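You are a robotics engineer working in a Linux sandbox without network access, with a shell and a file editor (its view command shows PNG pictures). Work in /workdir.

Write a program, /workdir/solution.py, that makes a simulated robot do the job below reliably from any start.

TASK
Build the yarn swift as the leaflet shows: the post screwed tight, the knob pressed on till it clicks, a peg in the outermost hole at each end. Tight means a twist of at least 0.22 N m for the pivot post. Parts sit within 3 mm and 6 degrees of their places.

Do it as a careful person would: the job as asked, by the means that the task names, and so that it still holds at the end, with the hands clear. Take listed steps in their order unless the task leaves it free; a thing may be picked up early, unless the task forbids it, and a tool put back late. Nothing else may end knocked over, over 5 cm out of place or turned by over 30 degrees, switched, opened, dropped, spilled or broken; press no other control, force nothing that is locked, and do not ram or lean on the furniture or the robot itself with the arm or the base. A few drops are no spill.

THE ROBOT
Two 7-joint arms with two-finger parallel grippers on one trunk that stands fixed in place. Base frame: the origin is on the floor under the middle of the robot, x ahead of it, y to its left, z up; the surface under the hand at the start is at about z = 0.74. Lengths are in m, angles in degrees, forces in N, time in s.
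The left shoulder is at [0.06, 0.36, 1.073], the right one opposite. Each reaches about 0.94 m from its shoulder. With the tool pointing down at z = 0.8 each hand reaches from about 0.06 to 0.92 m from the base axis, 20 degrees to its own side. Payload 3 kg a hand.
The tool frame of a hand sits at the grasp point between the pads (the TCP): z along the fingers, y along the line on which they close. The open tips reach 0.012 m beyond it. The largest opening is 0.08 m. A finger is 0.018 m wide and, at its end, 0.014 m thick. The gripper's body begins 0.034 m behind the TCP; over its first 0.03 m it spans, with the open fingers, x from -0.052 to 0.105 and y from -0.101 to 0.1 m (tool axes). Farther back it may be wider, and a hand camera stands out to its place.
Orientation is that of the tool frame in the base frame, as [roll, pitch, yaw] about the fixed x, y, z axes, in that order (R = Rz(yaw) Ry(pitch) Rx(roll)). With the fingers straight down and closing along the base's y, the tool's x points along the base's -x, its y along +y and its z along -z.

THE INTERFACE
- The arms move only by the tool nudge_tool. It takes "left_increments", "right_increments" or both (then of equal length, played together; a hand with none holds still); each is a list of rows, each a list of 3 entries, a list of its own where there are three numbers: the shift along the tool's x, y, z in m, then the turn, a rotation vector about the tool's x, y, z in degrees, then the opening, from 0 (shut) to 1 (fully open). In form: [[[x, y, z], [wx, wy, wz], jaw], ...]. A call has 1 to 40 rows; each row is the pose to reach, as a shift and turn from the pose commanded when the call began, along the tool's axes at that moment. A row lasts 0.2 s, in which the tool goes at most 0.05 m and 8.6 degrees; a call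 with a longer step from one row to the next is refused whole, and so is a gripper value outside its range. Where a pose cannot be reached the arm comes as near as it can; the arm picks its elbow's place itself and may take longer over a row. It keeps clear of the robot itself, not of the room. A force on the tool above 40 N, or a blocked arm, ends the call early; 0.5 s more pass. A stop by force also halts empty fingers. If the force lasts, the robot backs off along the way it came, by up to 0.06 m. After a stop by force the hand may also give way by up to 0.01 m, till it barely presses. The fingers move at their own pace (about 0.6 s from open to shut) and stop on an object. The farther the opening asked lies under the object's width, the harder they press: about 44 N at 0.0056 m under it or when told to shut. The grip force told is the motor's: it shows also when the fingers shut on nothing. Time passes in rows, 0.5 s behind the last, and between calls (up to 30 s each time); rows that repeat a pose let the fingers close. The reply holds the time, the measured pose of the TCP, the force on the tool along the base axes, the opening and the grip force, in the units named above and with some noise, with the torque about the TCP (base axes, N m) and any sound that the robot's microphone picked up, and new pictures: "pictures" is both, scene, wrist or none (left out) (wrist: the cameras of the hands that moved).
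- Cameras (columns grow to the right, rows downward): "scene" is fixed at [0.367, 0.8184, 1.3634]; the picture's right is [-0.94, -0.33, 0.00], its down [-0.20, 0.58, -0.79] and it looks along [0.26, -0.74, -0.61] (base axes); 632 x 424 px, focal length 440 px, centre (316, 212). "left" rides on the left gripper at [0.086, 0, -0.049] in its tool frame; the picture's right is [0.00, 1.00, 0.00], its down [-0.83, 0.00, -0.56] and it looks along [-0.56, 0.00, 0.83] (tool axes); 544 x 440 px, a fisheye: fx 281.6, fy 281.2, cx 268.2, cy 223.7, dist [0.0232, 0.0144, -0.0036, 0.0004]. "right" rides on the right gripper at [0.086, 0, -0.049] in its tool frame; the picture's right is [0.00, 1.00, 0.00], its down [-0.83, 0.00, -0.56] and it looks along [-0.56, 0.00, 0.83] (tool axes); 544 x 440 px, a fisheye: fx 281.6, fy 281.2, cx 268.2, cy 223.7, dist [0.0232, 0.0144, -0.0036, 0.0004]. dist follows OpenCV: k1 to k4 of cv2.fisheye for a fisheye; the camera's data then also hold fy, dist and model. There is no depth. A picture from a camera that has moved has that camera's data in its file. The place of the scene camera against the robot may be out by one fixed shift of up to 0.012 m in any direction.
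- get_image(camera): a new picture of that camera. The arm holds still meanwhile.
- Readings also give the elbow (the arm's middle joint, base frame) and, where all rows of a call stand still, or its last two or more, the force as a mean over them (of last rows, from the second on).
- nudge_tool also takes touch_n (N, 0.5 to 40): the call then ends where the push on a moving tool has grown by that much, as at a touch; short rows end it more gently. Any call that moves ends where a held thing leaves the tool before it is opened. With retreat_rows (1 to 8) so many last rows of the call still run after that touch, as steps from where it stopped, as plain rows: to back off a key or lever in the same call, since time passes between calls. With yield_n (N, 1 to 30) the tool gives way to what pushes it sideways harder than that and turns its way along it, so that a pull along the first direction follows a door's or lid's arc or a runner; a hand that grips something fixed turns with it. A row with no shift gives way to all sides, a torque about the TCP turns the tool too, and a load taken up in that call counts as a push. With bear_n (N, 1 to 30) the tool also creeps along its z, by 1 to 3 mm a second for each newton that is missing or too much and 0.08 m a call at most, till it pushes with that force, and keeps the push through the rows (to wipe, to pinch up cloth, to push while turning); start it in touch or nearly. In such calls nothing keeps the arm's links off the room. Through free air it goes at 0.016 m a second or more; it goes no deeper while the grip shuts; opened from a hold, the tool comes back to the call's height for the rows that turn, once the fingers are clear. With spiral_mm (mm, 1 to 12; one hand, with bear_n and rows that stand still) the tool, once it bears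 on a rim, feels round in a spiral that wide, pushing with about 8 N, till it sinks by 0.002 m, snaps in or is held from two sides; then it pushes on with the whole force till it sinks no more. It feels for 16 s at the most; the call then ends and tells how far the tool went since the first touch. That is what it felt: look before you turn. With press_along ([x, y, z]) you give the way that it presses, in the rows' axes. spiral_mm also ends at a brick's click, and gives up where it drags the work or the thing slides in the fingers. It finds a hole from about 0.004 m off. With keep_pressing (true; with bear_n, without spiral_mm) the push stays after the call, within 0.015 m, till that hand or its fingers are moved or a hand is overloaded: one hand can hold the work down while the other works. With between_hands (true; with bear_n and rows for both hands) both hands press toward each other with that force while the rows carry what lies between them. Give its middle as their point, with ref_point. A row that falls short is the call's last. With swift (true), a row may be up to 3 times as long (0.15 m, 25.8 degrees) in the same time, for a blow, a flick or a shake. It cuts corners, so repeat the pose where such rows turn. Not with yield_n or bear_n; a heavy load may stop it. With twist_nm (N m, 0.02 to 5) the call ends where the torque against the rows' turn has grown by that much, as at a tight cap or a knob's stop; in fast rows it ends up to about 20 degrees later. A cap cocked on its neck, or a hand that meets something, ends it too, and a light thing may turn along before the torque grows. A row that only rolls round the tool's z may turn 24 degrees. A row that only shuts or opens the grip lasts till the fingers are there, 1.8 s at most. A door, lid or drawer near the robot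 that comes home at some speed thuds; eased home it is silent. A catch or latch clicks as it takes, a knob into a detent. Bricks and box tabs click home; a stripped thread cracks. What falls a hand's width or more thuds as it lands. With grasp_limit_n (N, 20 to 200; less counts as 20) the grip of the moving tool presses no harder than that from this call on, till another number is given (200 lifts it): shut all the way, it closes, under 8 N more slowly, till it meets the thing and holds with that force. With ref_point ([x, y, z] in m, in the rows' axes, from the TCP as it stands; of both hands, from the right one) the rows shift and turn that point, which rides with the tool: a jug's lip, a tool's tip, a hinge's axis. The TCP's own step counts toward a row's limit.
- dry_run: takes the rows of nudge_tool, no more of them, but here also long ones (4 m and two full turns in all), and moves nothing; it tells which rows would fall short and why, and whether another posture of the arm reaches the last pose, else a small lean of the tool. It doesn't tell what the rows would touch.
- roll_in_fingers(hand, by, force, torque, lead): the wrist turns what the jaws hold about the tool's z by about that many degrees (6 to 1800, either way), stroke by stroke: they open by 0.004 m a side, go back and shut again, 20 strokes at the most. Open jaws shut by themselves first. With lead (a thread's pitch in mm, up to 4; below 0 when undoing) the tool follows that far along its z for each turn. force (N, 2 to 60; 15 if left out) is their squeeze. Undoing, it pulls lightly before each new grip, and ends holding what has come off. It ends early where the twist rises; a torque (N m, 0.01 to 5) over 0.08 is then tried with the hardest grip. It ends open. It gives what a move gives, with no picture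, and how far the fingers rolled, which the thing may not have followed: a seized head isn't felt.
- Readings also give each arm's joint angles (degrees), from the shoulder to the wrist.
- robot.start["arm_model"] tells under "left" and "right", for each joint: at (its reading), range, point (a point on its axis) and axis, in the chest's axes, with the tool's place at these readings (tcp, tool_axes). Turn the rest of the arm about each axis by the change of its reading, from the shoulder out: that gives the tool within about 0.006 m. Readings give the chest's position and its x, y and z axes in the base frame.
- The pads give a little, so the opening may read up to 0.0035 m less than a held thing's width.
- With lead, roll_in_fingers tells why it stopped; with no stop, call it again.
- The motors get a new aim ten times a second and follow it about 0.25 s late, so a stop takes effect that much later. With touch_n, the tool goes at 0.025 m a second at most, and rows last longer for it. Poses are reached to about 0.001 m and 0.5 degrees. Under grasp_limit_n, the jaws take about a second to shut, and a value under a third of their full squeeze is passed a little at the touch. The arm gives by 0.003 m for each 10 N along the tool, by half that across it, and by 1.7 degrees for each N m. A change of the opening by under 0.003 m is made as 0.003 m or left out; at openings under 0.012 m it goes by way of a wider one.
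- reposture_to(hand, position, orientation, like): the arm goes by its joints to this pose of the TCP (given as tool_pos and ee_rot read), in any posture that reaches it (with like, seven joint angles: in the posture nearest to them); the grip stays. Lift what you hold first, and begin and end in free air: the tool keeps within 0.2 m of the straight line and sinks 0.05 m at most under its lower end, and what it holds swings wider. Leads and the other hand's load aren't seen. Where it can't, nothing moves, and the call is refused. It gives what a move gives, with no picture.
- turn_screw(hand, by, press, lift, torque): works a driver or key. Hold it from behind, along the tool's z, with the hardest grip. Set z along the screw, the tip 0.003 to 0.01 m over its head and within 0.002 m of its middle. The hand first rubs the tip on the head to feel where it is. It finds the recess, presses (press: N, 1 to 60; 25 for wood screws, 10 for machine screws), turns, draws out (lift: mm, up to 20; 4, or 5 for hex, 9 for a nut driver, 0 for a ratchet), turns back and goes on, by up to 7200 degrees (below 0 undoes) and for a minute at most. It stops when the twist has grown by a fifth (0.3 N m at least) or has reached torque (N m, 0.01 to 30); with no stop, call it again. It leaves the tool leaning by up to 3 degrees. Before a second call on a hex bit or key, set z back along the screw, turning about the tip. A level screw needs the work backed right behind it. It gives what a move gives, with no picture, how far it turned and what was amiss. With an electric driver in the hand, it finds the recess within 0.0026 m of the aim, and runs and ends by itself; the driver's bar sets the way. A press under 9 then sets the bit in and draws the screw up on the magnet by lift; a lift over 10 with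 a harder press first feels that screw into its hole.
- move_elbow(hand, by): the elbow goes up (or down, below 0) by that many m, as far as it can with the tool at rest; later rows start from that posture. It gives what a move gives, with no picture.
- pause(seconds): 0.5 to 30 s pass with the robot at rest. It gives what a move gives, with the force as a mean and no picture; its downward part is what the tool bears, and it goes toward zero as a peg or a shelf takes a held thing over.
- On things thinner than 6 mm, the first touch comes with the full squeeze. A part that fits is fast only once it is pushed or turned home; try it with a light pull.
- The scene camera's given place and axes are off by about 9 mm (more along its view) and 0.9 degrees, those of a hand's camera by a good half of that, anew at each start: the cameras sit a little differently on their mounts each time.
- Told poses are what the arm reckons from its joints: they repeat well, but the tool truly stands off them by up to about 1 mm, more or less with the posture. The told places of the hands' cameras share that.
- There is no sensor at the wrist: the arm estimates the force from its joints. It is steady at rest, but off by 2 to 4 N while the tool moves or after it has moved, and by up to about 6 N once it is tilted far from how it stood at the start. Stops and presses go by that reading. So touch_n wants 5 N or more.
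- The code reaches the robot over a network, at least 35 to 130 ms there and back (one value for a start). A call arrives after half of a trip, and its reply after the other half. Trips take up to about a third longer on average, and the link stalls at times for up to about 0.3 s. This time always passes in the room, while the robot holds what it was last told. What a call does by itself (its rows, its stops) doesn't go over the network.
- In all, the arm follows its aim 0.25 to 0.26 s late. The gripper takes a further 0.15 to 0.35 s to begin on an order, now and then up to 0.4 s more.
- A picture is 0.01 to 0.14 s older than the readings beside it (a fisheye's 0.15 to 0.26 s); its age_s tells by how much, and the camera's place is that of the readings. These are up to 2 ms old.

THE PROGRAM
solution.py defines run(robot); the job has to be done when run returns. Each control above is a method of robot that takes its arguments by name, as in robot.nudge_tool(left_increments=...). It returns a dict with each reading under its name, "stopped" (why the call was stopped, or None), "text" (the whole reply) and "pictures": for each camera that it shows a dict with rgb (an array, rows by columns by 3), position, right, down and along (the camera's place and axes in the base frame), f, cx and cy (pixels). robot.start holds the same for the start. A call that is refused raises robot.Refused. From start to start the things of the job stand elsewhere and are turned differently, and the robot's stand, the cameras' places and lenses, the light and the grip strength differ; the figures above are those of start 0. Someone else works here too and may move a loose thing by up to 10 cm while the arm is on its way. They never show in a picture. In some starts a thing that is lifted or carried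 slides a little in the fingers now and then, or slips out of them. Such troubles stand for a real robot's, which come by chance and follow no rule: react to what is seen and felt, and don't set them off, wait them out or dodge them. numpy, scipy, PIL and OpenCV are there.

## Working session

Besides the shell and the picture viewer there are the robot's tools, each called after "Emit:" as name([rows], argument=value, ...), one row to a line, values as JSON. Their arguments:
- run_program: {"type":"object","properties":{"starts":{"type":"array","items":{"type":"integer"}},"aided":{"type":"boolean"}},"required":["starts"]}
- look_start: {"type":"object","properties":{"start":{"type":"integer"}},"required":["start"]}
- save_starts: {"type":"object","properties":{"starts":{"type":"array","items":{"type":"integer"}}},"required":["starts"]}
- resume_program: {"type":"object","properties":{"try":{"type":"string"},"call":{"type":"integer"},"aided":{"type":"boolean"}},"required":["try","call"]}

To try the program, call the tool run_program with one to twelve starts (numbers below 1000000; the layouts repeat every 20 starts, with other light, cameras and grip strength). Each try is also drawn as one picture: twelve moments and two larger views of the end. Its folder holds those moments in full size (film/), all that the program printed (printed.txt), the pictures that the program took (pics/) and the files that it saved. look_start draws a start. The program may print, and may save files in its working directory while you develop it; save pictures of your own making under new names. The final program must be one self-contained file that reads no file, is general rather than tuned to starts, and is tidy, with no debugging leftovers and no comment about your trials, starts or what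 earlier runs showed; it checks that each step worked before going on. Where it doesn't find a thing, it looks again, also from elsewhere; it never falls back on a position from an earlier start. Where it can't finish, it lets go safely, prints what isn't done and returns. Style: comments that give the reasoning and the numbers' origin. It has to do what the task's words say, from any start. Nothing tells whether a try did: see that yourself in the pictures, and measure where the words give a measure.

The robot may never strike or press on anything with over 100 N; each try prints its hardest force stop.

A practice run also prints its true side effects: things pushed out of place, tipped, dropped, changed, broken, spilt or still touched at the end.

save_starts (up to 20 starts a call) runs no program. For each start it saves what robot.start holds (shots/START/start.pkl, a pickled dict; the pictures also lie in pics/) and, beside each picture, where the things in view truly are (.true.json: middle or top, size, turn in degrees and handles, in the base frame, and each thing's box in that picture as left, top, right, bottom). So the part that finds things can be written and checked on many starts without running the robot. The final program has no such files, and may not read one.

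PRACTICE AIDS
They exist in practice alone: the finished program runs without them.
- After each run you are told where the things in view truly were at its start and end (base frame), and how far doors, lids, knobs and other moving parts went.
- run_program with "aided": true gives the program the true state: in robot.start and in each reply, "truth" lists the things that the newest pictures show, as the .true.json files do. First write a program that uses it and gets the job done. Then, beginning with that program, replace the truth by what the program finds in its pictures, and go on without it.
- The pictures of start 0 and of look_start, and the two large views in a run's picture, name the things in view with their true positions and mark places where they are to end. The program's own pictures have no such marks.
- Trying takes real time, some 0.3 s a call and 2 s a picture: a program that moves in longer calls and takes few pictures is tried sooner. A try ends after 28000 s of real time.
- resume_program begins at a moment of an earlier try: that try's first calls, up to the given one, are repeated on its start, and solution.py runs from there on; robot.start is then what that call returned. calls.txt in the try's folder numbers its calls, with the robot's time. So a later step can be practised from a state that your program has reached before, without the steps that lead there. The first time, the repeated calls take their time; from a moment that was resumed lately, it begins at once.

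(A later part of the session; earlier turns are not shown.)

```bash
cd /workdir && cat dev/p5_arm.py
```

```text
# ----------------------------------------------------------------------------- the arms

FULL_OPENING = 0.08
STEP, TURN_STEP = 0.045, 8.0       # per row; the limits are 0.05 m and 8.6 degrees
WRIST = -0.21 * Z                  # in the tool frame
OVERVIEW_Z = 1.06                  # the fingertips clear the leaflet, the tallest thing, by 4 cm


def tool_axes(yaw, lean=0.0):
    """Fingers down, turned by `yaw`; a positive lean points them away from the camera's side, as in reaching ahead."""
    return turn(yaw * Z) @ turn(-lean * Y) @ DOWN


class Chain:
    """An arm's joints, to judge beforehand whether a pose is in easy reach."""

    def __init__(self, model, chest):
        self.points, self.axes = chest(model["point"]), np.array(model["axis"]) @ chest.R.T
        self.home, self.limits = np.array(model["at"]), np.array(model["range"])
        self.tool = chest @ Pose(model["tcp"], Rotation.from_matrix(np.array(model["tool_axes"]).T).as_matrix())

    def forward(self, joints):
        """The tool's pose and each joint's point and axis."""
        turns = turn(self.axes * (joints - self.home)[:, None])
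        moved, points, axes = Pose(), [], []
        for point, axis, R in zip(self.points, self.axes, turns):
            points.append(moved(point))
            axes.append(moved.R @ axis)
            moved = moved @ Pose(point - R @ point, R)
        return moved @ self.tool, np.array(points), np.array(axes)

    def solve(self, pose):
        """Joint angles for a pose with the elbow up (third joint at 0), or None."""
        joints = np.array([0.0, 20, 0, 110, 0, 50, 0])
        joints[0] = heading(pose(WRIST) - self.points[0]) * np.sign(self.axes[0, 2])
        now, _, axes = self.forward(joints)
        wanted = swing(pose.R[:, 2], now.R[:, 2]) @ pose.R
        joints[6] = turn_vector(wanted @ now.R.T) @ axes[6]
        free = [0, 1, 3, 4, 5, 6]
        for _ in range(40):
            now, points, axes = self.forward(joints)
            miss = np.concatenate([pose.p - now.p, 0.3 * np.radians(turn_vector(pose.R @ now.R.T))])
            if np.linalg.norm(miss) < 1 * MM:
                middle = self.limits[6].mean()
                joints[6] = middle + wrap(joints[6] - middle)
                return joints
            jacobian = np.hstack([np.cross(axes, now.p - points), 0.3 * axes])[free].T
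            step = np.degrees(np.linalg.solve(jacobian.T @ jacobian + 1e-4 * np.eye(6), jacobian.T @ miss))
            joints[free] += step / max(1, np.abs(step).max() / 20)
        return None

    def ease(self, pose, sideways=75):
        """Degrees to spare at the tightest joint, with the forearm rolled by `sideways` at most; negative if out of reach."""
        joints = self.solve(pose)
        if joints is None:
            return -90.0
        spare = np.minimum(joints - self.limits[:, 0], self.limits[:, 1] - joints)
        stretched = (joints[3] - 30) / 2      # the arm is at its longest with the elbow near 27 degrees
        return min(spare.min(), stretched, sideways - abs(joints[4]))


class Arm:
    def __init__(self, robot, side, sounds):
        start = robot.start
        self.robot, self.side, self.sign = robot, side, 1 if side == "left" else -1
        self.chain = Chain(start["arm_model"][side], Pose(start["chest position"], np.array(start["chest axes"]).T))
        self.shoulder = self.chain.points[0]
        self.rest = Pose([0.54, self.sign * 0.62, OVERVIEW_Z], DOWN)       # the upper arm stands upright there
        self.camera = Camera()
        self.width = FULL_OPENING      # the opening asked for
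        self.held = self.grip = None   # the part in the fingers, and its pose in the tool frame
        self.setbacks = []             # the poses in which something went wrong
        self.sounds = sounds           # all that the microphone has heard, shared by both arms
        self.note(start)
        self.aim = self.pose           # the commanded pose, from which rows count

    def note(self, reply):
        side = self.side
        self.pose = Pose(reply[f"{side}_tool_pos"], Rotation.from_euler("xyz", reply[f"{side}_ee_rot"], degrees=True).as_matrix())
        self.opening, self.joints = reply[f"{side}_opening"], np.array(reply[f"{side}_joint angles"])
        self.force = np.array(reply[f"{side}_ft_force"])
        self.listen(reply)
        if self.held:
            self.held.pose = self.pose @ self.grip
        return reply

    def listen(self, reply):
        self.sounds += [line for line in reply["text"].splitlines() if line.startswith("heard")]
        return reply

    @property
    def lag(self):
        """How far the tool is held up above its aim. The arm gives 3 mm for 10 N, a finer gauge than its force reading."""
        return self.pose.p[2] - self.aim.p[2]

    @property
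    def wind_up(self):
        """The twist that holds the hand back from a clockwise turn, in N m. The arm gives 1.7 degrees for each."""
        return turn_vector(self.pose.R @ self.aim.R.T)[2] / 1.7

    def azimuth(self, point):
        return heading(point - self.shoulder)

    def distance(self, point):
        return np.linalg.norm((point - self.shoulder)[:2])

    def ease(self, pose):
        """As for the joints, but the hand also keeps its own width off the other arm, which rests in this one's mirror image."""
        inward = level(self.azimuth(self.rest.p) - 90 * self.sign)
        room = (pose([0 * Z, WRIST]) * (1, -1, 1) - self.shoulder) @ inward
        return self.chain.ease(pose) if room.min() > 0.22 else -90.0

    def within_reach(self, pose):
        """The pose, drawn toward the shoulder as far as it has to be."""
        nearer = (pose.shifted(-by * level(self.azimuth(pose.p))) for by in np.arange(0, 0.1, 0.01))
        return next((near for near in nearer if self.ease(near) > 3), pose)

    def split(self, pose):
        """A pose's tilt (a rotation vector) and its yaw, counted within the last joint's range."""
        _, _, z, w = Rotation.from_matrix(pose.R @ DOWN.T).as_quat()
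        middle = self.azimuth(pose.p) + self.sign * self.chain.limits[6].mean()
        yaw = middle + wrap(2 * heading([w, z]) - middle)
        return np.append(turn_vector(turn(-yaw * Z) @ pose.R @ DOWN.T), yaw)

    def way(self, a, b, step=STEP):
        """Poses on the straight line from a to b, a row apart; the first and the last step are half as long."""
        first, change = self.split(a), self.split(b) - self.split(a)
        rows = max(np.linalg.norm(b.p - a.p) / step, (np.linalg.norm(change[:3]) + abs(change[3])) / TURN_STEP)
        count = int(rows) + 1
        shares = np.minimum((np.arange(count + 1) + 0.5) / count, 1) if rows > 0.5 else [1]
        return [Pose(a.p + t * (b.p - a.p), turn((first + t * change)[3] * Z) @ turn((first + t * change)[:3]) @ DOWN) for t in shares]

    def follow(self, poses, **options):
        """Sends one row for each pose, with the present opening. Gives the reason of a stop, or None."""
        for k in range(0, len(poses), 40):
            steps = [self.aim.inverse() @ pose for pose in poses[k:k + 40]]
            rows = [[step.p.tolist(), turn_vector(step.R).tolist(), self.width / FULL_OPENING] for step in steps]
            reply = self.note(self.robot.nudge_tool(**{f"{self.side}_increments": rows}, **options))
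            stopped = reply["stopped"] or ("out of reach" if "out of reach" in reply["text"] else None)
            self.aim = self.pose if stopped else poses[k:k + 40][-1]
            if stopped:
                return stopped
        return None

    def move(self, *poses, step=STEP):
        """Goes through the poses in free air."""
        stopped = self.follow([pose for a, b in zip((self.aim,) + poses, poses) for pose in self.way(a, b, step)] + [poses[-1]])
        miss = self.aim.inverse() @ self.pose
        if stopped or np.linalg.norm(miss.p) > 4 * MM or np.linalg.norm(turn_vector(miss.R)) > 3:
            self.aim = self.pose
            raise Setback(f"the {self.side} hand did not get to its place ({stopped or 'it fell short'})")
        self.aim = self.aim @ Pose(0.3 * miss.p, turn(0.3 * turn_vector(miss.R)))     # lest rounding add up

    def jaws(self, width, **options):
        self.width = min(width, FULL_OPENING)
        self.follow([self.aim] * 2, **options)

    def view(self):
        return View(self.listen(self.robot.get_image(camera=self.side))["pictures"][self.side], self.camera, self.pose, self.opening)
```

```bash
cd /workdir && cat dev/p6_bench.py
```

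```text
# ----------------------------------------------------------------------------- room and grips

Grip = namedtuple("Grip", "cost pose width thickness use")      # pose: of the tool, in the part's frame
BUILD, PASS, SHIFT = range(3)      # a grip serves to put a part on, to pass it to the other hand, or only to move it into the open
FINGER_ROOM = 6 * MM       # on each side of a part as the open fingers come down


def gap(boxes, pose, cloud):
    """How far boxes in that pose are from the nearest point of the cloud; negative if they cut into it."""
    local = pose.inverse()(cloud[np.abs(cloud - pose.p).max(1) < 0.3])
    return min(np.maximum(low - local, local - high).max(1).min(initial=1.0) for low, high in boxes)


def hand_gap(pose, opening, cloud):
    """The same for the hand, and with the table."""
    boxes = finger_boxes(opening) + HAND_BOXES
    lowest = min(pose((low + high) / 2)[2] - np.abs(pose.R[2]) @ (high - low) / 2 for low, high in boxes)
    return min(gap(boxes, pose, cloud), lowest - TABLE_Z)


def backed_off(tool, by):
    """The tool moved away from a grip, as nearly upward as the jaws allow."""
    closing = tool.R[:, 1]
    return tool.shifted(by * unit(Z - closing[2] * closing))


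def quarter_roll(part):
    """By how many degrees, in whole quarter turns, a part lies rolled off its proper underside."""
    return 90 * round((roll_of(part.pose) if part.shape in BARS else angle_between(part.pose.R[:, 2], Z)) / 90)


def straightened(part):
    """The part's pose without a tilt that is only noise, or a peg's play in its hole."""
    bar = part.shape in BARS
    up = part.pose.R @ turn(-bar * quarter_roll(part) * X) @ Z
    if angle_between(up, Z) > (2 if bar else 7):
        return part.pose
    return part.pose.turned(swing(up, Z), part.pose((0 if bar else 0.73) * part.shape.height * Z))


def bar_grips(part):
    """Across the bar and close beside the notch, with 9 mm between a finger and the bar that is to cross it."""
    shape, quarter = part.shape, quarter_roll(part)
    roll, beside = roll_of(part.pose) - quarter, shape.width / 2 / MM + 18
    width, height = (shape.height, shape.width) if quarter % 180 else (shape.width, shape.height)
    sides = (-1,) if quarter else (1, -1)       # 1: the camera is over the notch; -1 leaves that way free for the other hand
    for skew in np.arange(0, abs(roll) + 1, 7) * np.sign(roll):        # the hand is too wide to follow every roll
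        across = width * np.cos(np.radians(skew)) + height * abs(np.sin(np.radians(skew)))
        middle = Pose(-shape.height / 2 * Z, turn(-(quarter + skew) * X))
        for yaw, side, offset, lean, depth in product((0, 180), sides, (beside, 52, 72, 100), (0, 8, -12, -25), (5, 3, 0, -3, -6, -8.5)):
            use = SHIFT if depth < -5 or abs(skew) > 10 or offset > 80 else PASS if quarter else BUILD
            cost = (offset - beside) / 15 + (side < 0) + abs(lean) / 10 + (5 - depth) / 3 + abs(skew) / 4 + 8 * (use == SHIFT)
            pose = middle @ Pose(side * offset * MM * level(yaw) + (height / 2 - depth * MM) * Z, tool_axes(yaw, lean))
            yield Grip(cost, pose, across + 2 * FINGER_ROOM, width, use)


# Grips on turned parts: height of the TCP over the foot and thickness there (mm), and the leans that suit. The heights
# keep the fingertips off whatever the part stands on, and its top (or the axle through it) off the palm.
TURNED_GRIPS = {POST: [(70, 8, (0,)), (28, 34, (-45, -55))],
                COLLAR: [(15, 32, (0,)), (17, 32, (-20, 10, -45, 45))],
                KNOB: [(22, 27, (0, -20, 15, -35, -45)), (28, 27, (0, 15)), (30, 27, (0, 15))],
                PEG: [(82, 12.5, (0, 15, -15, 25, -25, 35, -35)), (70, 12.5, (45, -45))]}
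# Grips on those that have toppled: the same two sizes, by how much the jaws may come down askew, and the use.
LYING_GRIPS = {POST: [(24, 34, (0,), PASS), (7, 34, (0,), PASS), (72, 8, (0, 25, -25, 45, -45), SHIFT), (25, 50, (90,), SHIFT)],
               KNOB: [(1, 23.4, (0,), PASS), (22, 27, (0,), SHIFT), (15.5, 31, (90,), SHIFT)],
               PEG: [(45, 12.5, (0,), PASS), (42, 12.5, (25, -25, 45, -45), SHIFT), (78, 12.5, (0, 25, -25, 45, -45), SHIFT),
                     (18, 17.6, (0,), SHIFT), (102, 17.6, (0,), SHIFT)]}


def turned_grips(part):
    """From any side if the part stands; if it leans, with the jaws level."""
    up = part.pose.R[2]
    yaws = range(0, 360, 15) if up[2] > 0.99 else (heading(up), heading(up) + 180)
    for rank, (height, thickness, leans) in enumerate(TURNED_GRIPS[part.shape]):
        across = thickness * MM if part.shape is POST else part.shape.width
        for yaw, lean in product(yaws, leans):
            pose = Pose(height * MM * Z, tool_axes(yaw, lean))
            yield Grip(rank + abs(lean) / 10, pose, across + 2 * FINGER_ROOM, thickness * MM, BUILD)


def lying_grips(part):
    """From above, and with the very tips if need be. To pass the part on, hand and camera have to be off its top."""
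    up = heading(part.pose.R[2])
    for rank, (height, thickness, skews, best_use) in enumerate(LYING_GRIPS[part.shape]):
        for skew, end, roll, lean in product(skews, (0, 180), (0, 10, -10, 30, -30), (0, 12, -12, 25, -25, 45, -45)):
            axes, slant = tool_axes(up + roll + 180, 90 + lean) @ turn((end + skew) * Z), np.radians(abs(skew) % 90)
            across = (thickness + 18 * np.sin(slant)) / np.cos(slant)       # a finger is 18 mm wide
            use = SHIFT if end or lean < 0 else best_use
            for short in (18,) if thickness > 40 else (0, 3, 5, 7, 9.5):       # at the post's shoulder a finger stays over the axle
                cost = rank / 4 + (abs(skew) % 90 + abs(roll) + abs(lean)) / 10 + short / 2 + 8 * (use == SHIFT)
                yield Grip(cost, Pose((height * Z + short * level(up + roll)) * MM, axes), across * MM + 2 * FINGER_ROOM, thickness * MM, use)


def grips_on(part):
    lies = part.shape in LYING_GRIPS and quarter_roll(part)
    return (bar_grips if part.shape in BARS else lying_grips if lies else turned_grips)(part)


def variants(shape, pose):
    """The poses in which a part looks the same."""
    return [pose @ flat((0, 0, 0), yaw) for yaw in ((0, 180) if shape in BARS else range(0, 360, 15))]


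def strain(arm, tool, opening, cloud):
    """What speaks against a hand pose: joints near their limits, little room, a long way round, and setbacks that it
    had about there and so turned (within 37 degrees). Infinite if it can't be."""
    room = np.inf
    for by in 0, 0.02, 0.045:
        room = min(room, hand_gap(backed_off(tool, by), opening, cloud)) if tool.R[2, 2] < -0.5 else 0
        if room < 0.8 * MM:
            return np.inf
    ease = arm.ease(tool)
    if ease < 3:
        return np.inf
    failed = sum(np.linalg.norm(tool.p - pose.p) < 0.12 and np.trace(tool.R.T @ pose.R) > 2.6 for pose in arm.setbacks)
    return max(0, 18 - ease) / 4 + max(0, 4 - room / MM) * 0.6 + abs(arm.split(tool)[3] - arm.split(arm.aim)[3]) / 150 + 2 * failed


# ----------------------------------------------------------------------------- moving about the table

CAMERA_AT, CAMERA_ALONG, CAMERA_ELEVATION = np.array([0.086, 0, -0.049]), np.array([-0.56, 0, 0.83]), 56      # data sheet
FINGERS_IN_CAMERA = np.array([0, -0.56, 0.83])
MEETING = np.array([0.52, 0, OVERVIEW_Z])      # where one hand passes a part to the other
HOVER = 0.06               # from here the camera has the place of the grip in the middle of its picture


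class Bench:
    """Both arms and the things on the table: looking, picking up and setting down, whatever the part."""

    def __init__(self, robot, things):
        self.robot, self.things, self.sounds = robot, things, []
        self.arms = [Arm(robot, side, self.sounds) for side in ("left", "right")]
        self.table = None

    def present(self, *without):
        return [thing for thing in self.things if thing.pose and thing not in without]

    def cloud(self, *without):
        return np.concatenate([np.zeros((0, 3))] + [thing.pose(thing.shape.skin) for thing in self.present(*without)])

    def nearest_arm(self, point):
        return min(self.arms, key=lambda arm: arm.distance(point))

    def other(self, arm):
        return next(other for other in self.arms if other is not arm)

    def park(self, arm):
        if np.linalg.norm(arm.aim.p - arm.rest.p) > 0.02:
            self.hop(arm, arm.rest)
        if abs(arm.joints[2]) > 25:        # the elbow has drifted aside, which shortens the reach
            arm.note(self.robot.reposture_to(hand=arm.side, position=arm.rest.p.tolist(), orientation=[180, 0, 180],
                                             like=arm.chain.solve(arm.rest).tolist()))
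            arm.aim = arm.pose

    def hop(self, arm, goal):
        """Up, across and down, no higher than the hand and its load need."""
        cloud = self.cloud(arm.held)

        def clear(pose):
            return (hand_gap(pose, max(arm.width, arm.opening), cloud) > 12 * MM
                    and (not arm.held or gap([arm.held.shape.bounds], pose @ arm.grip, cloud) > 12 * MM))

        z = max(arm.aim.p[2], goal.p[2])
        while z < OVERVIEW_Z + 0.04 and not all(map(clear, arm.way(arm.aim.at_height(z), goal.at_height(z), 0.025))):
            z += 0.015
        arm.move(*[arm.within_reach(end.at_height(z)) for end in (arm.aim, goal) if end.p[2] < z], goal)

    def travel(self, arm, goal):
        self.park(self.other(arm))
        if abs(arm.joints[2]) > 70:
            self.park(arm)
        self.hop(arm, goal)

    def look(self, arm, target, bearings, elevation=60, distance=0.22):
        """Views of a point from those bearings (counted from the arm's own direction), or as near to them as there is room."""
        views, cloud = [], self.cloud()
        arm.width = FULL_OPENING
        for bearing in bearings:
            for farther, share in product((0, 0.04, 0.08, 0.14), (1, 0.6, 0.2)):
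                axes = tool_axes(arm.azimuth(target) + bearing * share, CAMERA_ELEVATION - elevation)
                pose = Pose(target - axes @ (CAMERA_AT + (distance + farther) * CAMERA_ALONG), axes)
                if arm.ease(pose) > 6 and hand_gap(pose, FULL_OPENING, cloud) > 15 * MM:
                    self.travel(arm, pose)
                    views.append(arm.view())
                    break
        return views

    def judge_at(self, part, goal):
        """Gives a function that tells the strain on an arm when it has the part at the goal in some grip."""
        cloud, known = self.cloud(part), {}

        def judge(arm, grip):
            key = arm.side, *grip.pose.inverse().p.round(4), *grip.pose.R[2].round(3)       # alike from all sides
            if key not in known:
                known[key] = min(strain(arm, end @ grip.pose, grip.width, cloud) for end in variants(part.shape, goal))
            return known[key]
        return judge

    def choose_grip(self, part, goal):
        """The (cost, arm, grip) that serves best both to take the part and to put it at the goal."""
        pose, everything, others, at_goal = straightened(part), self.cloud(), self.cloud(part), self.judge_at(part, goal)
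        best = np.inf, None, None
        for grip, arm in product(sorted(grips_on(part.at(pose)), key=lambda grip: grip.cost), self.arms):
            cost = grip.cost + 4 * (arm.distance(pose.p) - self.nearest_arm(pose.p).distance(pose.p))
            if cost >= best[0] or gap(finger_boxes(grip.thickness), pose @ grip.pose, others) < 0.5 * MM:
                continue
            cost += strain(arm, pose @ grip.pose, grip.width, everything)
            if cost < best[0] and grip.use == BUILD:
                cost += at_goal(arm, grip)
            if cost < best[0]:
                best = cost, arm, grip
        return best

    def pick(self, part, goal):
        """Takes the part firmly, in a way that suits the goal, and gives the arm that holds it."""
        for _ in range(5):
            if part.shape in BARS or straightened(part) is part.pose:       # one view does not show how it leans
                views = self.look(self.nearest_arm(part.pose.p), part.pose.p, (-60, 60))
                if not settle(part, views, self.present()):
                    raise Setback(f"the {part.name} is not where it was")
            _, arm, grip = self.choose_grip(part, goal)
            if not grip:
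                raise Setback(f"no hand can get at the {part.name}")
            arm.width = grip.width
            planned = straightened(part) @ grip.pose
            self.travel(arm, backed_off(planned, HOVER))
            if not best_fit([part], [Pose()], [arm.view()], (3, 3, 0.7, 1, 1, 2), self.present(), reaches=(16, 10, 6, 4, 3)):
                raise Setback(f"the {part.name} is not where it was")
            tool = straightened(part) @ grip.pose
            if np.linalg.norm(tool.p - planned.p) > 5 * MM:
                continue
            self.reach_down(arm, tool)
            self.grasp(arm, part, straightened(part), grip)
            arm.move(backed_off(arm.aim, 0.025), step=6 * MM)
            firm = grip.use != SHIFT and arm.opening < grip.thickness + 1.5 * MM       # wider: it is held by its corners
            if firm and grip.use == PASS:
                arm = self.turn_over(arm, goal)
            if firm and self.hand_for(arm, goal):
                return arm
            self.set_aside(arm)
        raise Setback(f"got no firm hold of the {part.name}")

    def reach_down(self, arm, tool):
        """Brings the open fingers round a part. If a tip lands on something just short of the aim, that depth will do."""
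        arm.move(backed_off(tool, 0.045))
        arm.follow(arm.way(arm.aim, tool, 3 * MM) + [tool], touch_n=12)
        short = arm.pose.p[2] - tool.p[2]
        if short > 5 * MM:
            raise Setback("a finger met something on the way down")
        if short > 1.3 * MM:
            arm.follow([arm.pose.raised(0.7 * MM)])

    def grasp(self, arm, part, pose, grip):
        arm.jaws(0)
        if not part.handled:
            part.handled, part.home = True, pose
        if not max(2 * MM, grip.thickness - 6 * MM) < arm.opening < grip.width - 3 * MM:
            arm.jaws(grip.width)
            raise Setback(f"the fingers missed the {part.name}")
        held = arm.pose.inverse() @ pose
        if part.shape in (POST, PEG):       # the jaws turn a slim part into line, and centre any
            held = held.turned(swing(held.R[:, 2], held.R[:, 2] * (1, 0, 1)), 0 * Z)
        arm.held, arm.grip = part, held.shifted(-held(grip.pose.p)[1] * Y)

    def ways_to_pass(self, giver, goal):
        """Yields (cost, pose of the giver, pose of the taker, its grip), with each hand coming from its own side."""
        part, taker, at_goal = giver.held, self.other(giver), self.judge_at(giver.held, goal)
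        if part.shape in BARS:        # each hand rolls half the way, and they hold on either side of the notch
            toward = turn(-giver.sign * angle_between(giver.grip.R[:, 2], -Z) / 2 * X)
            gives = [Pose(MEETING, toward @ tool_axes(yaw)) for yaw in (0, 180)]
            grips = [Grip(0, Pose((side * 72 * X - 5 * Z) * MM, tool_axes(yaw)), 0.06, part.shape.width, BUILD)
                     for yaw in (0, 180) for side in (1, -1)]
        else:                         # the giver holds it out upright
            gives = [min((Pose(MEETING, pose.R @ giver.grip.R.T) for pose in variants(part.shape, Pose())),
                         key=lambda give: give.R[1, 2] * giver.sign)]
            grips = turned_grips(part.at(Pose()))
        hand = np.concatenate([box_skin(low, high, 8 * MM) for low, high in HAND_BOXES + finger_boxes(giver.opening)])
        for give, grip in product(gives, grips):
            take = give @ giver.grip @ grip.pose
            room, finger_room = (gap(boxes, take, give(hand)) for boxes in (HAND_BOXES, finger_boxes(grip.thickness)))
            if take.R[1, 2] * taker.sign < 0.1 and room > 5 * MM and finger_room > MM:
                ease = min(giver.chain.ease(give, 150), taker.chain.ease(take, 150))
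                if ease > 3:
                    yield grip.cost + 0.05 / room + 20 / ease + min(at_goal(taker, grip), 20), give, take, grip

    def turn_over(self, giver, goal):
        """Passes a part that lay on its side or back to the other hand, which takes it from its top. Gives the hand that has it."""
        part, taker = giver.held, self.other(giver)
        self.travel(giver, Pose(MEETING, DOWN))
        self.check_grip(giver, giver.view())
        _, give, take, grip = min(self.ways_to_pass(giver, goal), key=lambda way: way[0], default=[None] * 4)
        if not grip:
            return giver
        back = Pose(-0.08 * Z)
        taker.width = grip.width
        giver.move(give)
        taker.move((take @ back).shifted(0.12 * taker.sign * Y), take @ back)
        try:
            taker.move(take, step=8 * MM)
            self.grasp(taker, part, part.pose, grip)
        except Setback:
            taker.move(take @ back, step=0.015)
            raise
        self.release(giver)
        giver.move(give @ back, step=0.015)
        self.travel(taker, Pose(MEETING, DOWN))
        self.check_grip(taker, taker.view())
        return taker

    def check_grip(self, arm, view):
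        """Sees how the part sits in the fingers now: between the pads it can slide, and swivel about their axis."""
        part, tool = arm.held, arm.pose
        slides = [(0, 0, 0), (0, 7, 0), (0, 14, 0)] + [(side * x, z, side * swivel) for side in (1, -1)
                                                       for x, z, swivel in ((7, 0, 0), (5, 5, 0), (0, 0, 12), (0, 5, 25))]
        moves = [tool @ Pose((x * MM, 0, z * MM), turn(swivel * Y)) @ tool.inverse() for x, z, swivel in slides]
        if not best_fit([part], moves, [view], (3, 0.7, 3, 1, 5, 1), self.present(), reaches=(20, 12, 7, 4, 3), frame=tool):
            raise Setback(f"the {part.name} does not show in the fingers")
        arm.grip = tool.inverse() @ part.pose

    def hand_for(self, arm, goal):
        """The best pose of the hand that has its part at the goal."""
        cloud, opening = self.cloud(arm.held), arm.opening + 2 * FINGER_ROOM
        tools = [end @ arm.grip.inverse() for end in variants(arm.held.shape, goal)]
        strains = [strain(arm, tool.raised(2 * MM), opening, cloud) for tool in tools]
        return tools[np.argmin(strains)] if min(strains) < np.inf else None

    def sink(self, arm, tool, step=4 * MM, give=3.5 * MM):
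        """Lowers the hand in steps, till it is there or is held up by `give`. Tells how far it is short."""
        while arm.aim.p[2] > tool.p[2] + 1e-6 and arm.lag < give:
            z = max(arm.aim.p[2] - step, tool.p[2])
            stopped = arm.follow([tool.at_height((arm.aim.p[2] + z) / 2), tool.at_height(z)])
            if stopped:
                raise Setback(f"the {arm.side} hand was stopped ({stopped})")
        return arm.pose.p[2] - tool.p[2]

    def release(self, arm):
        """Takes the load off and opens."""
        width = (arm.held.shape.width if arm.held else arm.opening) + 2 * FINGER_ROOM
        if arm.lag > MM:
            arm.follow([arm.aim.raised(arm.lag)])
        arm.held = None
        arm.jaws(width)

    def let_go(self, arm):
        if arm.width == 0:
            self.release(arm)
        arm.move(backed_off(arm.aim, HOVER), step=15 * MM)

    def free_spots(self, part):
        """Poses on the bare table with room round them for the fingers, and higher up for the hand; the nearest first."""
        shape, cloud, lying = part.shape, self.cloud(part), Pose(R=turn(quarter_roll(part) * X))
        rest = TABLE_Z - lying(shape.skin)[:, 2].min() + RUBBER_FEET * (shape in (STUD_BAR, CROSS_FOOT) and not quarter_roll(part))
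        tall, steps = cloud[cloud[:, 2] > TABLE_Z + 0.045], np.arange(-0.42, 0.43, 0.015)
        changes = grid(steps, steps, (0, 15, -15, 35, -35, 60, -60, 90) if shape in BARS else (0,)).reshape(-1, 3)
        along = heading(part.pose.R[:, 0]) if shape in BARS else 90       # a toppled part is laid with its foot toward the robot
        for x, y, yaw in changes[np.argsort(np.linalg.norm(changes * (1, 1, 2 * MM), axis=1))]:
            spot = flat(part.pose.p + (x, y, 0), along + yaw).at_height(rest) @ lying
            if (self.on_table(spot(shape.skin[::7]), 0.04) and np.all(np.linalg.norm((tall - spot.p)[:, :2], axis=1) > 0.13)
                    and gap([shape.bounds], spot, cloud) > 0.028):
                yield spot

    def on_table(self, points, margin):
        cells = np.clip(((points - TABLE_GRID[0, 0]) / CELL)[:, :2].astype(int), 0, np.array(self.table.shape) - 1)
        return self.table[cells[:, 0], cells[:, 1]].min() > margin

    def set_down(self, arm, spots):
        """Puts the held part down at the first of the spots that the hand can serve."""
        tool = next(filter(None, (self.hand_for(arm, spot) for spot in spots)), None)
        if not tool:
            raise Setback(f"there is no room to put the {arm.held.name} down")
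        self.travel(arm, tool.raised(0.024))
        self.sink(arm, tool.raised(-2 * MM), give=1.5 * MM)
        self.let_go(arm)

    def set_aside(self, arm):
        """Onto the bare table; but a peg cannot stand there, so it goes back into its rack."""
        part = arm.held
        rack = [part.home] if part.shape is PEG and not quarter_roll(part) else []
        self.set_down(arm, chain(rack, self.free_spots(part)))
```

```bash
cd /workdir && cat dev/p7_job.py
```

```text
# ----------------------------------------------------------------------------- the swift

FOOT_TOP = TABLE_Z + RUBBER_FEET + STUD_BAR.height
PITCH = 1.25 * MM          # an M8 thread
THREAD = 4 * PITCH         # the post stands this high on the stud before it is turned
AXLE = 8 * MM
TIGHT = 0.22               # N m, as the task says
BEGUN, SEATED, TIGHTENED = 1, 2, 3
STROKE, SHORT_STROKE = 150, 30       # degrees that the wrist can turn at a time with the hand upright, and leaning
RESTS = {STUD_BAR: 23 * MM, CROSS_FOOT: 23 * MM, LOWER_ARM: 31 * MM, UPPER_ARM: 31 * MM,       # over the table, as laid out
         POST: 5 * MM, COLLAR: 5 * MM, KNOB: 5 * MM, PEG: 7 * MM}
SPINNING = LOWER_ARM, UPPER_ARM, PEG
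# Where each part sits, counted from the top of the foot, and how far above that it first meets the stud, axle or hole.
SEATS = {STUD_BAR: flat((0, 0, 0)), CROSS_FOOT: flat((0, 0, 0), 90), POST: flat(THREAD * Z), COLLAR: flat(50 * MM * Z),
         LOWER_ARM: flat(80 * MM * Z), UPPER_ARM: flat(80 * MM * Z, 90), KNOB: flat(81.5 * MM * Z)}
PEG_SEATS = [flat(ARM_HOLES[-1] * level(yaw) + 64 * MM * Z) for yaw in (0, 90, 180, 270)]
ENTRY = {CROSS_FOOT: 24 * MM, POST: 14 * MM - THREAD, COLLAR: 44 * MM, LOWER_ARM: 32 * MM, UPPER_ARM: 23 * MM,
         KNOB: 12.5 * MM, PEG: 16 * MM}


class Builder(Bench):
    def __init__(self, robot):
        self.stud_bar, self.cross_foot = Part(STUD_BAR, name="studded bar"), Part(CROSS_FOOT, name="cross foot")
        self.lower_arm, self.upper_arm = Part(LOWER_ARM, name="lower arm"), Part(UPPER_ARM, name="upper arm")
        self.post, self.collar, self.knob = Part(POST, name="post"), Part(COLLAR, name="collar"), Part(KNOB, name="knob")
        self.pegs = [Part(PEG, name="peg") for _ in PEG_SEATS]
        self.leaflet = Part(LEAFLET)
        super().__init__(robot, [self.stud_bar, self.cross_foot, self.upper_arm, self.lower_arm, self.knob, self.post,
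                                 self.collar, Part(PEG_TRAY), *self.pegs, Part(ARM_TRAY), self.leaflet])
        self.built = {}        # the parts that are in place, with their seats
        self.centre, self.foot_yaw, self.arm_yaw = None, 0.0, 0.0
        self.screwing = 0      # how far the post has got: see BEGUN
        self.approved = False  # whether the finished swift has been looked over

    # ---- knowing where things are

    def place(self, shape, seat):
        return flat(self.centre, self.arm_yaw if shape in SPINNING else self.foot_yaw) @ seat

    def arrange(self, centre):
        """Stands the model of what is built upright at that point."""
        self.centre = np.array([centre[0], centre[1], FOOT_TOP])
        if self.lower_arm not in self.built:
            self.arm_yaw = self.foot_yaw
        for part, seat in self.built.items():
            part.pose = self.place(part.shape, seat)

    def track_foot(self, views, moves=(Pose(),)):
        foot = [part for part in self.built if part.shape not in SPINNING]
        if not best_fit(foot, moves, views, STANDING, self.present(), frame=Pose(self.centre)):
            raise Setback("the foot is not where it was")
        self.foot_yaw = heading(self.stud_bar.pose.R[:, 0])
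        self.arrange(self.stud_bar.pose.p)

    def track_arms(self, views, yaws=(0,)):
        top = [part for part in self.built if part.shape not in (STUD_BAR, CROSS_FOOT)]
        moves = [Pose().turned(turn(yaw * Z), self.centre) for yaw in yaws]
        if not best_fit(top, moves, views, (2, 2, 0.3, 0.2, 0.2, 4), self.present(), frame=Pose(self.lower_arm.pose.p)):
            raise Setback("the arms are not where they were")
        self.arm_yaw = heading(self.lower_arm.pose.R[:, 0])
        self.arrange(self.lower_arm.pose.p)

    def track(self, views):
        """Brings up to date what the next part goes on: the foot stands loose, and the arms spin."""
        if self.lower_arm in self.built:
            self.track_arms(views, (0, 4, -4))
        else:
            self.track_foot(views)

    def overview(self, attempt):
        """Views of the whole table; each new attempt takes them from other directions."""
        views = []
        for arm in self.arms:
            arm.width = FULL_OPENING
            for x, y in (0.72, 0.06), (0.45, 0.22), (0.72, 0.42), (0.46, 0.56):
                self.travel(arm, Pose([x, arm.sign * y, OVERVIEW_Z], tool_axes((0, 25, -25)[attempt % 3], -12)))
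                views.append(arm.view())
        return views

    def identify(self, views, afresh=True):
        """Finds everything; unless `afresh`, only what is no longer where it was."""
        search = Search(views)
        self.table = cv2.distanceTransform(search.table, cv2.DIST_L2, 5) * CELL
        self.leaflet.pose = next((pose for _, pose in search.candidates(LEAFLET_FOOT, attitudes([0], range(-60, 61, 3)), 1)), None)
        if self.cross_foot in self.built:
            self.find_swift(search)
        else:
            self.built = {}        # till they are joined, the two foot bars have to be told apart again
        lost = {thing: thing.pose for thing in self.things if thing not in self.built and thing is not self.leaflet}
        for thing in lost:
            thing.pose = None

        def still_there(thing):
            trial = thing.at(lost[thing])
            return trial.pose if trial.pose and settle(trial, views, search.known) and trial.support > CLEAR else None

        # A part that is stuck half way on is in no pose that the search knows, so its last pose is tried in any case.
        for way in (search.find, still_there) if afresh else (still_there, search.find):
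            for thing in [thing for thing in lost if not thing.pose]:
                thing.pose = way(thing)
                if thing.pose:
                    search.know(thing)
        for twins in (self.stud_bar, self.cross_foot), (self.lower_arm, self.upper_arm):
            if views[0].camera.calibrated and all(part in lost and part.pose for part in twins):
                search.tell_apart(*twins)

    def find_swift(self, search):
        """Finds what is built, and strikes off what sat loosely on top and is gone."""
        # A cross looks much the same after a quarter turn, so the least turn is taken.
        places = [flat(pose.p, self.foot_yaw + wrap(heading(pose.R[:, 0]) - self.foot_yaw, 90)).at_height(FOOT_TOP)
                  for _, pose in search.candidates(STUD_BAR, LAID_OUT[STUD_BAR], 3)]
        with suppress(Setback):
            self.track_foot(search.views, [Pose()] + [place @ self.stud_bar.pose.inverse() for place in places])
        if min(self.stud_bar.support, self.cross_foot.support) < SEEN:
            if self.screwing:
                raise Setback("the foot was not found")
            self.built = {}
        if self.lower_arm in self.built:
            with suppress(Setback):
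                self.track_arms(search.views, sorted(range(-180, 180, 6), key=abs))
        for part in [part for part in self.built if part.shape is not PEG][-1:] + self.pegs:
            if part in self.built and part.support < SEEN and not self.is_fast(part):
                del self.built[part]
        for part in self.built:
            search.know(part)

    def survey(self, attempt):
        """Every second attempt distrusts what was known."""
        views = self.overview(attempt)
        self.identify(views, afresh=attempt % 2 == 0)
        if not views[0].camera.calibrated:
            self.calibrate(views)

    def calibrate(self, views):
        """A camera may sit a centimetre off its stated place. Views of the same parts from several sides show how."""
        def found():
            parts = [part for part in self.present() if part.shape in RESTS]
            if len(parts) < 7:       # of eleven
                for arm in self.arms:
                    arm.camera = Camera()
                raise Setback("too few of the parts were found")
            return parts

        for arm in self.arms:
            for y in 0, 0.35:
                target = min((part.pose.p for part in found()), key=lambda p: np.hypot(p[0] - 0.5, p[1] - arm.sign * y))
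                views += self.look(arm, target, [60 * arm.sign], 65) + self.look(arm, target, [0], 52, 0.16)
                views += self.look(arm, target, [-70 * arm.sign])
        for reaches in (14, 14, 10, 6, 4, 3), (5, 4, 3, 2.5):
            for arm in self.arms:
                fit(found(), [view for view in views if view.camera is arm.camera], LOOSE, reaches=reaches, camera=arm.camera)
                # The views fix the camera's height least well; the things' known heights over the table do that.
                best = sorted(found(), key=lambda part: -part.support)[:7]
                too_high = np.median([part.pose.p[2] - TABLE_Z - RESTS[part.shape] for part in best])
                arm.camera.mount = arm.camera.mount.shifted(np.clip(too_high, -0.01, 0.01) * FINGERS_IN_CAMERA)
                arm.camera.calibrated = True
            self.identify(views)

    def need(self, *parts):
        for part in parts:
            if not part.pose:
                raise Setback(f"the {part.name} was not found")

    # ---- the steps

    def suits(self, site):
        """Whether the swift can be built there: in easy reach of both hands, and with room for feet, arms and fingers."""
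        reach = max(arm.distance(site.p) for arm in self.arms)
        feet = variants(STUD_BAR, site)[:1] + [site @ SEATS[CROSS_FOOT]]
        cloud = self.cloud(self.stud_bar, self.cross_foot, self.post)
        return (reach < 0.72        # a leaning hand reaches 0.885 m, and the farthest peg is 0.165 m beyond the post
                and all(self.on_table(foot(STUD_BAR.skin[::7]), 0.01) and gap(CROSS_FOOT.boxes, foot, cloud) > 0.012
                        and gap(LOWER_ARM.boxes, foot @ SEATS[LOWER_ARM], cloud) > 0.025 for foot in feet))

    def make_foot(self):
        self.need(self.stud_bar, self.cross_foot)
        bar = self.stud_bar
        crossed = np.linalg.norm(bar.pose.p - self.cross_foot.pose.p) < 0.03
        if not crossed and not self.suits(flat(bar.pose.p, heading(bar.pose.R[:, 0]))):
            site = next((spot for spot in self.free_spots(bar)
                         if all(self.suits(spot.shifted(4 * MM * d)) for d in (X, -X, Y, -Y))), None)
            if site:
                self.set_down(self.pick(bar, site), [site])
        self.built = {bar: SEATS[STUD_BAR]}
        self.foot_yaw = heading(bar.pose.R[:, 0])
        self.arrange(bar.pose.p)
        self.add(self.cross_foot)

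    def sits(self, part, seat, views):
        """Whether the views show the part in its seat, well within the 3 mm and 6 degrees allowed."""
        self.track(views)
        goal = self.place(part.shape, seat)
        seen = part.at(goal)
        fit([seen], views, (2, 2, 2, 3, 3, 3), self.present(part))
        off = goal.inverse() @ seen.pose
        return seen.support > 0.6 and np.linalg.norm(off.p) < 2.5 * MM and angle_between(off.R[:, 2], Z) < 4.5

    def confirm(self, arm, part, seat, views=()):
        """The same, with a close look from two sides where the views leave a doubt."""
        with suppress(Setback):
            if views and self.sits(part, seat, views):
                return True
        return self.sits(part, seat, self.look(arm, self.place(part.shape, seat).p, (-45, 45), 45))

    def add(self, part, seat=None):
        """Puts a part in its seat, unless it is there already, and checks that it sits."""
        seat = seat or SEATS[part.shape]
        self.need(part)
        goal = self.place(part.shape, seat)
        if not (np.linalg.norm(part.pose.p - goal.p) < 6 * MM and self.confirm(self.nearest_arm(goal.p), part, seat)):
            arm = self.pick(part, goal)
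            if part is self.knob:
                self.sounds.clear()
            self.insert(arm, seat)
            self.let_go(arm)
            if not self.confirm(arm, part, seat, [arm.view()]):
                raise Setback(f"the {part.name} does not sit")
        self.built[part] = seat
        self.arrange(self.centre)

    def line_up(self, arm, seat, above, aside=0.0):
        """Holds the part over its seat and looks at both, so that the camera's errors cancel. Gives the hand's final pose."""
        def hand():
            tool = self.hand_for(arm, self.place(arm.held.shape, seat))
            if not tool:
                raise Setback(f"the {arm.held.name} cannot be put on as it is held")
            return tool

        tool = hand()
        self.travel(arm, tool.raised(ENTRY[arm.held.shape] + above).shifted(aside * tool.R[:, 1]))
        view = arm.view()
        self.check_grip(arm, view)
        self.track([view])
        return hand()

    def insert(self, arm, seat):
        part, entry = arm.held, ENTRY[arm.held.shape]
        for feel in 0 * X, X, -X, Y, -Y:        # the chamfers catch 2.5 mm; if the part does not go on, try that much aside
            tool = self.line_up(arm, seat, 0.025, 0.04 if part.shape in BARS else 0)      # a bar hides what is under it
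            tool = tool.shifted(2 * MM * feel)
            arm.move(tool.at_height(max(arm.aim.p[2], tool.p[2] + entry + 0.02)), tool.raised(entry + 3 * MM), step=0.012)
            if part.shape is PEG:      # a push on an arm's end levers the knob off, so the peg falls its last 4 mm
                home = self.sink(arm, tool.raised(4 * MM), give=1.5 * MM) < 2 * MM
            else:
                home = self.sink(arm, tool.raised(-MM)) < 5 * MM
            if home:
                return
            arm.move(tool.raised(entry + 0.02), step=6 * MM)
        raise Setback(f"the {part.name} would not go on")

    def post_hand(self, height, lean, sweep, *touched):
        """The arm and pose (from the post's foot) with the least strain all through a clockwise turn by `sweep`."""
        cloud, foot = self.cloud(self.post, *touched), flat(self.post.pose.p)
        yaws = range(-180, 180, 15)
        options = []
        for arm in self.arms:
            strains = [strain(arm, foot @ Pose(height * Z, tool_axes(yaw, lean)), POST.width + 2 * FINGER_ROOM, cloud) for yaw in yaws]
            options += [(max(strains[i - k] for k in range(sweep // 15 + 1)), arm, yaw) for i, yaw in enumerate(yaws)]
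        cost, arm, yaw = min(options, key=lambda option: option[0])
        if cost == np.inf:
            raise Setback("no hand can get at the post")
        return arm, Pose(height * Z, tool_axes(yaw, lean))

    def reach_post(self, arm, grip, width):
        arm.width = width + 2 * FINGER_ROOM
        self.travel(arm, grip.shifted(self.post.pose.p + HOVER * Z))
        self.track([arm.view()])
        self.reach_down(arm, grip.shifted(self.post.pose.p))

    def post_rise(self, arm):
        """How high the post stands over the foot, seen from low down."""
        views = self.look(arm, self.centre + 0.03 * Z, (-40, 40), 35, 0.2)
        self.track_foot(views)
        fit([self.stud_bar, self.cross_foot], views, (1, 1, 2, 0.3, 0.3, 1), self.present(), frame=Pose(self.centre))
        if fit([self.post], views, (1, 1, 4, 1, 1, 1), self.present()) < SEEN:
            raise Setback("the post does not show on the foot")
        rise = self.post.pose.p[2] - self.stud_bar.pose.p[2]
        self.built[self.post] = flat(np.clip(rise, 0, THREAD) * Z)
        self.arrange(self.centre)
        return rise

    def hold_post(self, arm, thickness, press):
        """Grips the post and bears down on it, about 2 N for each mm, as the loose foot would spin with it otherwise."""
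        arm.jaws(0)
        if abs(arm.opening - thickness) > 4 * MM:
            raise Setback("the fingers missed the post")
        arm.follow([arm.aim.raised(-press * share) for share in (1 / 3, 2 / 3, 1)])

    def turn_post(self, arm, sweep, rows):
        """Clockwise, as seen from above."""
        stopped = arm.follow([arm.aim.turned(turn(-sweep * (k + 1) / rows * Z), arm.aim.p) for k in range(rows)])
        if stopped:
            raise Setback(f"the {arm.side} hand was stopped ({stopped})")

    def run_post_down(self):
        """Spins the post down by its axle. That slips in the fingers once the post is seated, so a stroke too many does no harm."""
        for _ in range(3):
            arm, grip = self.post_hand(70 * MM, 0, STROKE)
            self.reach_post(arm, grip, AXLE)
            start = arm.aim
            for _ in range(int(self.built[self.post].p[2] / PITCH * 360 / STROKE) + 3):
                arm.move(start)
                self.hold_post(arm, AXLE, 4.5 * MM)
                self.screwing = BEGUN
                self.turn_post(arm, STROKE, 20)
                self.release(arm)
            self.let_go(arm)
            if self.post_rise(arm) < 0.9 * MM:
                self.screwing = SEATED
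                return
        raise Setback("the post does not go down")

    def wrench(self, arm, press):
        """One short stroke at the post's wood, which ends early at twice the twist asked for. Tells whether it is tight."""
        self.hold_post(arm, POST.width, press)
        twists = [0.0] * 8       # a single reading scatters by 0.08 N m, so means are taken
        for _ in range(15):
            self.turn_post(arm, SHORT_STROKE / 15, 2)
            twists.append(arm.wind_up)
            if np.mean(twists[-3:]) > 2 * TIGHT:
                break
        self.release(arm)
        return np.mean(twists[-3:]) > 2 * TIGHT or np.mean(twists[-8:]) > TIGHT + 0.1       # a weak grip slips before the end

    def tighten_post(self):
        """The thin axle would slip in the fingers, so a leaning hand takes the wood."""
        for stroke in range(14):       # a little over a turn
            arm, grip = self.post_hand(32 * MM, -45, SHORT_STROKE)
            self.reach_post(arm, grip, POST.width)
            tight = self.wrench(arm, min(7 + stroke / 2, 9) * MM)
            self.let_go(arm)
            if tight:
                if self.post_rise(arm) > 1.5 * MM:
                    raise Setback("the post is tight but not down")
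                self.screwing, self.built[self.post] = TIGHTENED, flat((0, 0, 0))
                return self.arrange(self.centre)
        raise Setback("the post does not get tight")

    def press_knob(self):
        """With the shut fingertips, under which the knob can stand straight; between the pads it would swivel and jam."""
        arm, touch = self.post_hand(SEATS[KNOB].p[2] + KNOB.height + TIP, 0, 0, self.knob)
        self.travel(arm, touch.shifted(self.centre + 0.04 * Z))
        if not self.sits(self.knob, SEATS[KNOB], [arm.view()]):
            raise Setback("the knob is not on the axle")
        arm.jaws(0)
        arm.move(touch.shifted(self.centre + 4 * MM * Z), step=8 * MM)
        before = arm.force
        while not self.is_fast(self.knob) and np.linalg.norm(arm.force - before) < 31 and arm.aim.p[2] > FOOT_TOP + touch.p[2] - 0.02:
            arm.follow([arm.aim.raised(-2 * MM)] * 2)       # about 5 N a step; push fits take up to 25 N, and 40 N stop the arm
        arm.move(arm.aim.raised(HOVER), step=8 * MM)
        if not self.is_fast(self.knob):
            raise Setback("the knob did not click")

    def is_fast(self, part):
        """Only the post and the knob are ever held on. The knob snaps as it goes on and pops as it comes off."""
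        heard = " ".join(self.sounds)
        return part is self.post and self.screwing >= BEGUN or part is self.knob and heard.rfind("snap") > heard.rfind("pop")

    def add_peg(self):
        """The farthest free hole first, so that the hand need not reach over pegs."""
        loose = [peg for peg in self.pegs if peg not in self.built and peg.pose]
        if not loose:
            raise Setback("no loose peg was found")
        free = [seat for seat in PEG_SEATS if seat not in self.built.values()]
        for peg, seat in product(loose, free):
            if np.linalg.norm(peg.pose.p - self.place(PEG, seat).p) < 0.025:       # left there by the last attempt
                return self.add(peg, seat)
        seat = max(free, key=lambda seat: self.nearest_arm(loose[0].pose.p).distance(self.place(PEG, seat).p))
        return self.add(min(loose, key=lambda peg: self.choose_grip(peg, self.place(PEG, seat))[0]), seat)

    def look_over(self):
        """What sits loosely may have been disturbed since it was put on."""
        views = self.look(self.nearest_arm(self.centre), self.knob.pose.p, (-50, 50), 50, 0.3)
        for part in [self.knob] + self.pegs:
            if not self.confirm(self.nearest_arm(part.pose.p), part, self.built[part], views):
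                if not self.is_fast(part):
                    del self.built[part]
                raise Setback(f"the {part.name} does not sit")
        self.approved = True

    # ---- the job

    def steps_left(self):
        """The leaflet's steps in their order, without those that are done."""
        steps = [("crossing the foot bars", self.make_foot, self.cross_foot in self.built),
                 ("standing the post on the stud", partial(self.add, self.post), self.post in self.built),
                 ("screwing the post down", self.run_post_down, self.screwing >= SEATED),
                 ("tightening the post", self.tighten_post, self.screwing >= TIGHTENED)]
        steps += [(f"putting on the {part.name}", partial(self.add, part), part in self.built)
                  for part in (self.collar, self.lower_arm, self.upper_arm, self.knob)]
        steps += [("pressing the knob on", self.press_knob, self.is_fast(self.knob))]
        steps += [("putting in a peg", self.add_peg, peg in self.built) for peg in self.pegs]
        steps += [("looking the swift over", self.look_over, self.approved)]
        return [(name, step) for name, step, done in steps if not done]

    def free_hands(self):
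        """After a setback: puts down what is still held and backs off."""
        for arm in self.arms:
            low = arm.aim.p[2] < OVERVIEW_Z - HOVER
            if arm.held:
                arm.jaws(0)
            if arm.held and arm.opening > 2 * MM:
                if low:
                    arm.move(arm.aim.raised(0.05), step=0.01)
                else:
                    self.travel(arm, Pose(MEETING, DOWN))
                self.set_aside(arm)
            elif low:
                with suppress(Setback):      # at the end of its reach the hand cannot go straight up all the way
                    self.let_go(arm)
            arm.held = None

    def build(self):
        """After each setback it looks at the whole table again. It gives up after six in a row, or twenty in all."""
        in_a_row = in_all = 0
        while self.steps_left() and in_a_row < 6 and in_all < 20:
            name = self.steps_left()[0][0]
            try:
                if in_a_row or self.table is None:
                    self.free_hands()
                    self.survey(in_a_row)
                name, step = self.steps_left()[0]
                step()
                in_a_row = 0
            except (Setback, self.robot.Refused) as trouble:
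                print(f"{name}: {trouble}")
                in_a_row, in_all = in_a_row + 1, in_all + 1
                for arm in self.arms:
                    arm.setbacks.append(arm.pose)


def run(robot):
    builder = Builder(robot)
    builder.build()
    undone = [name for name, _ in builder.steps_left()]
    try:
        builder.free_hands()
        for arm in builder.arms:
            builder.park(arm)
    except (Setback, robot.Refused) as trouble:
        print(f"clearing the hands: {trouble}")
    print("Not done: " + "; ".join(undone) if undone else "The swift is built.")
```

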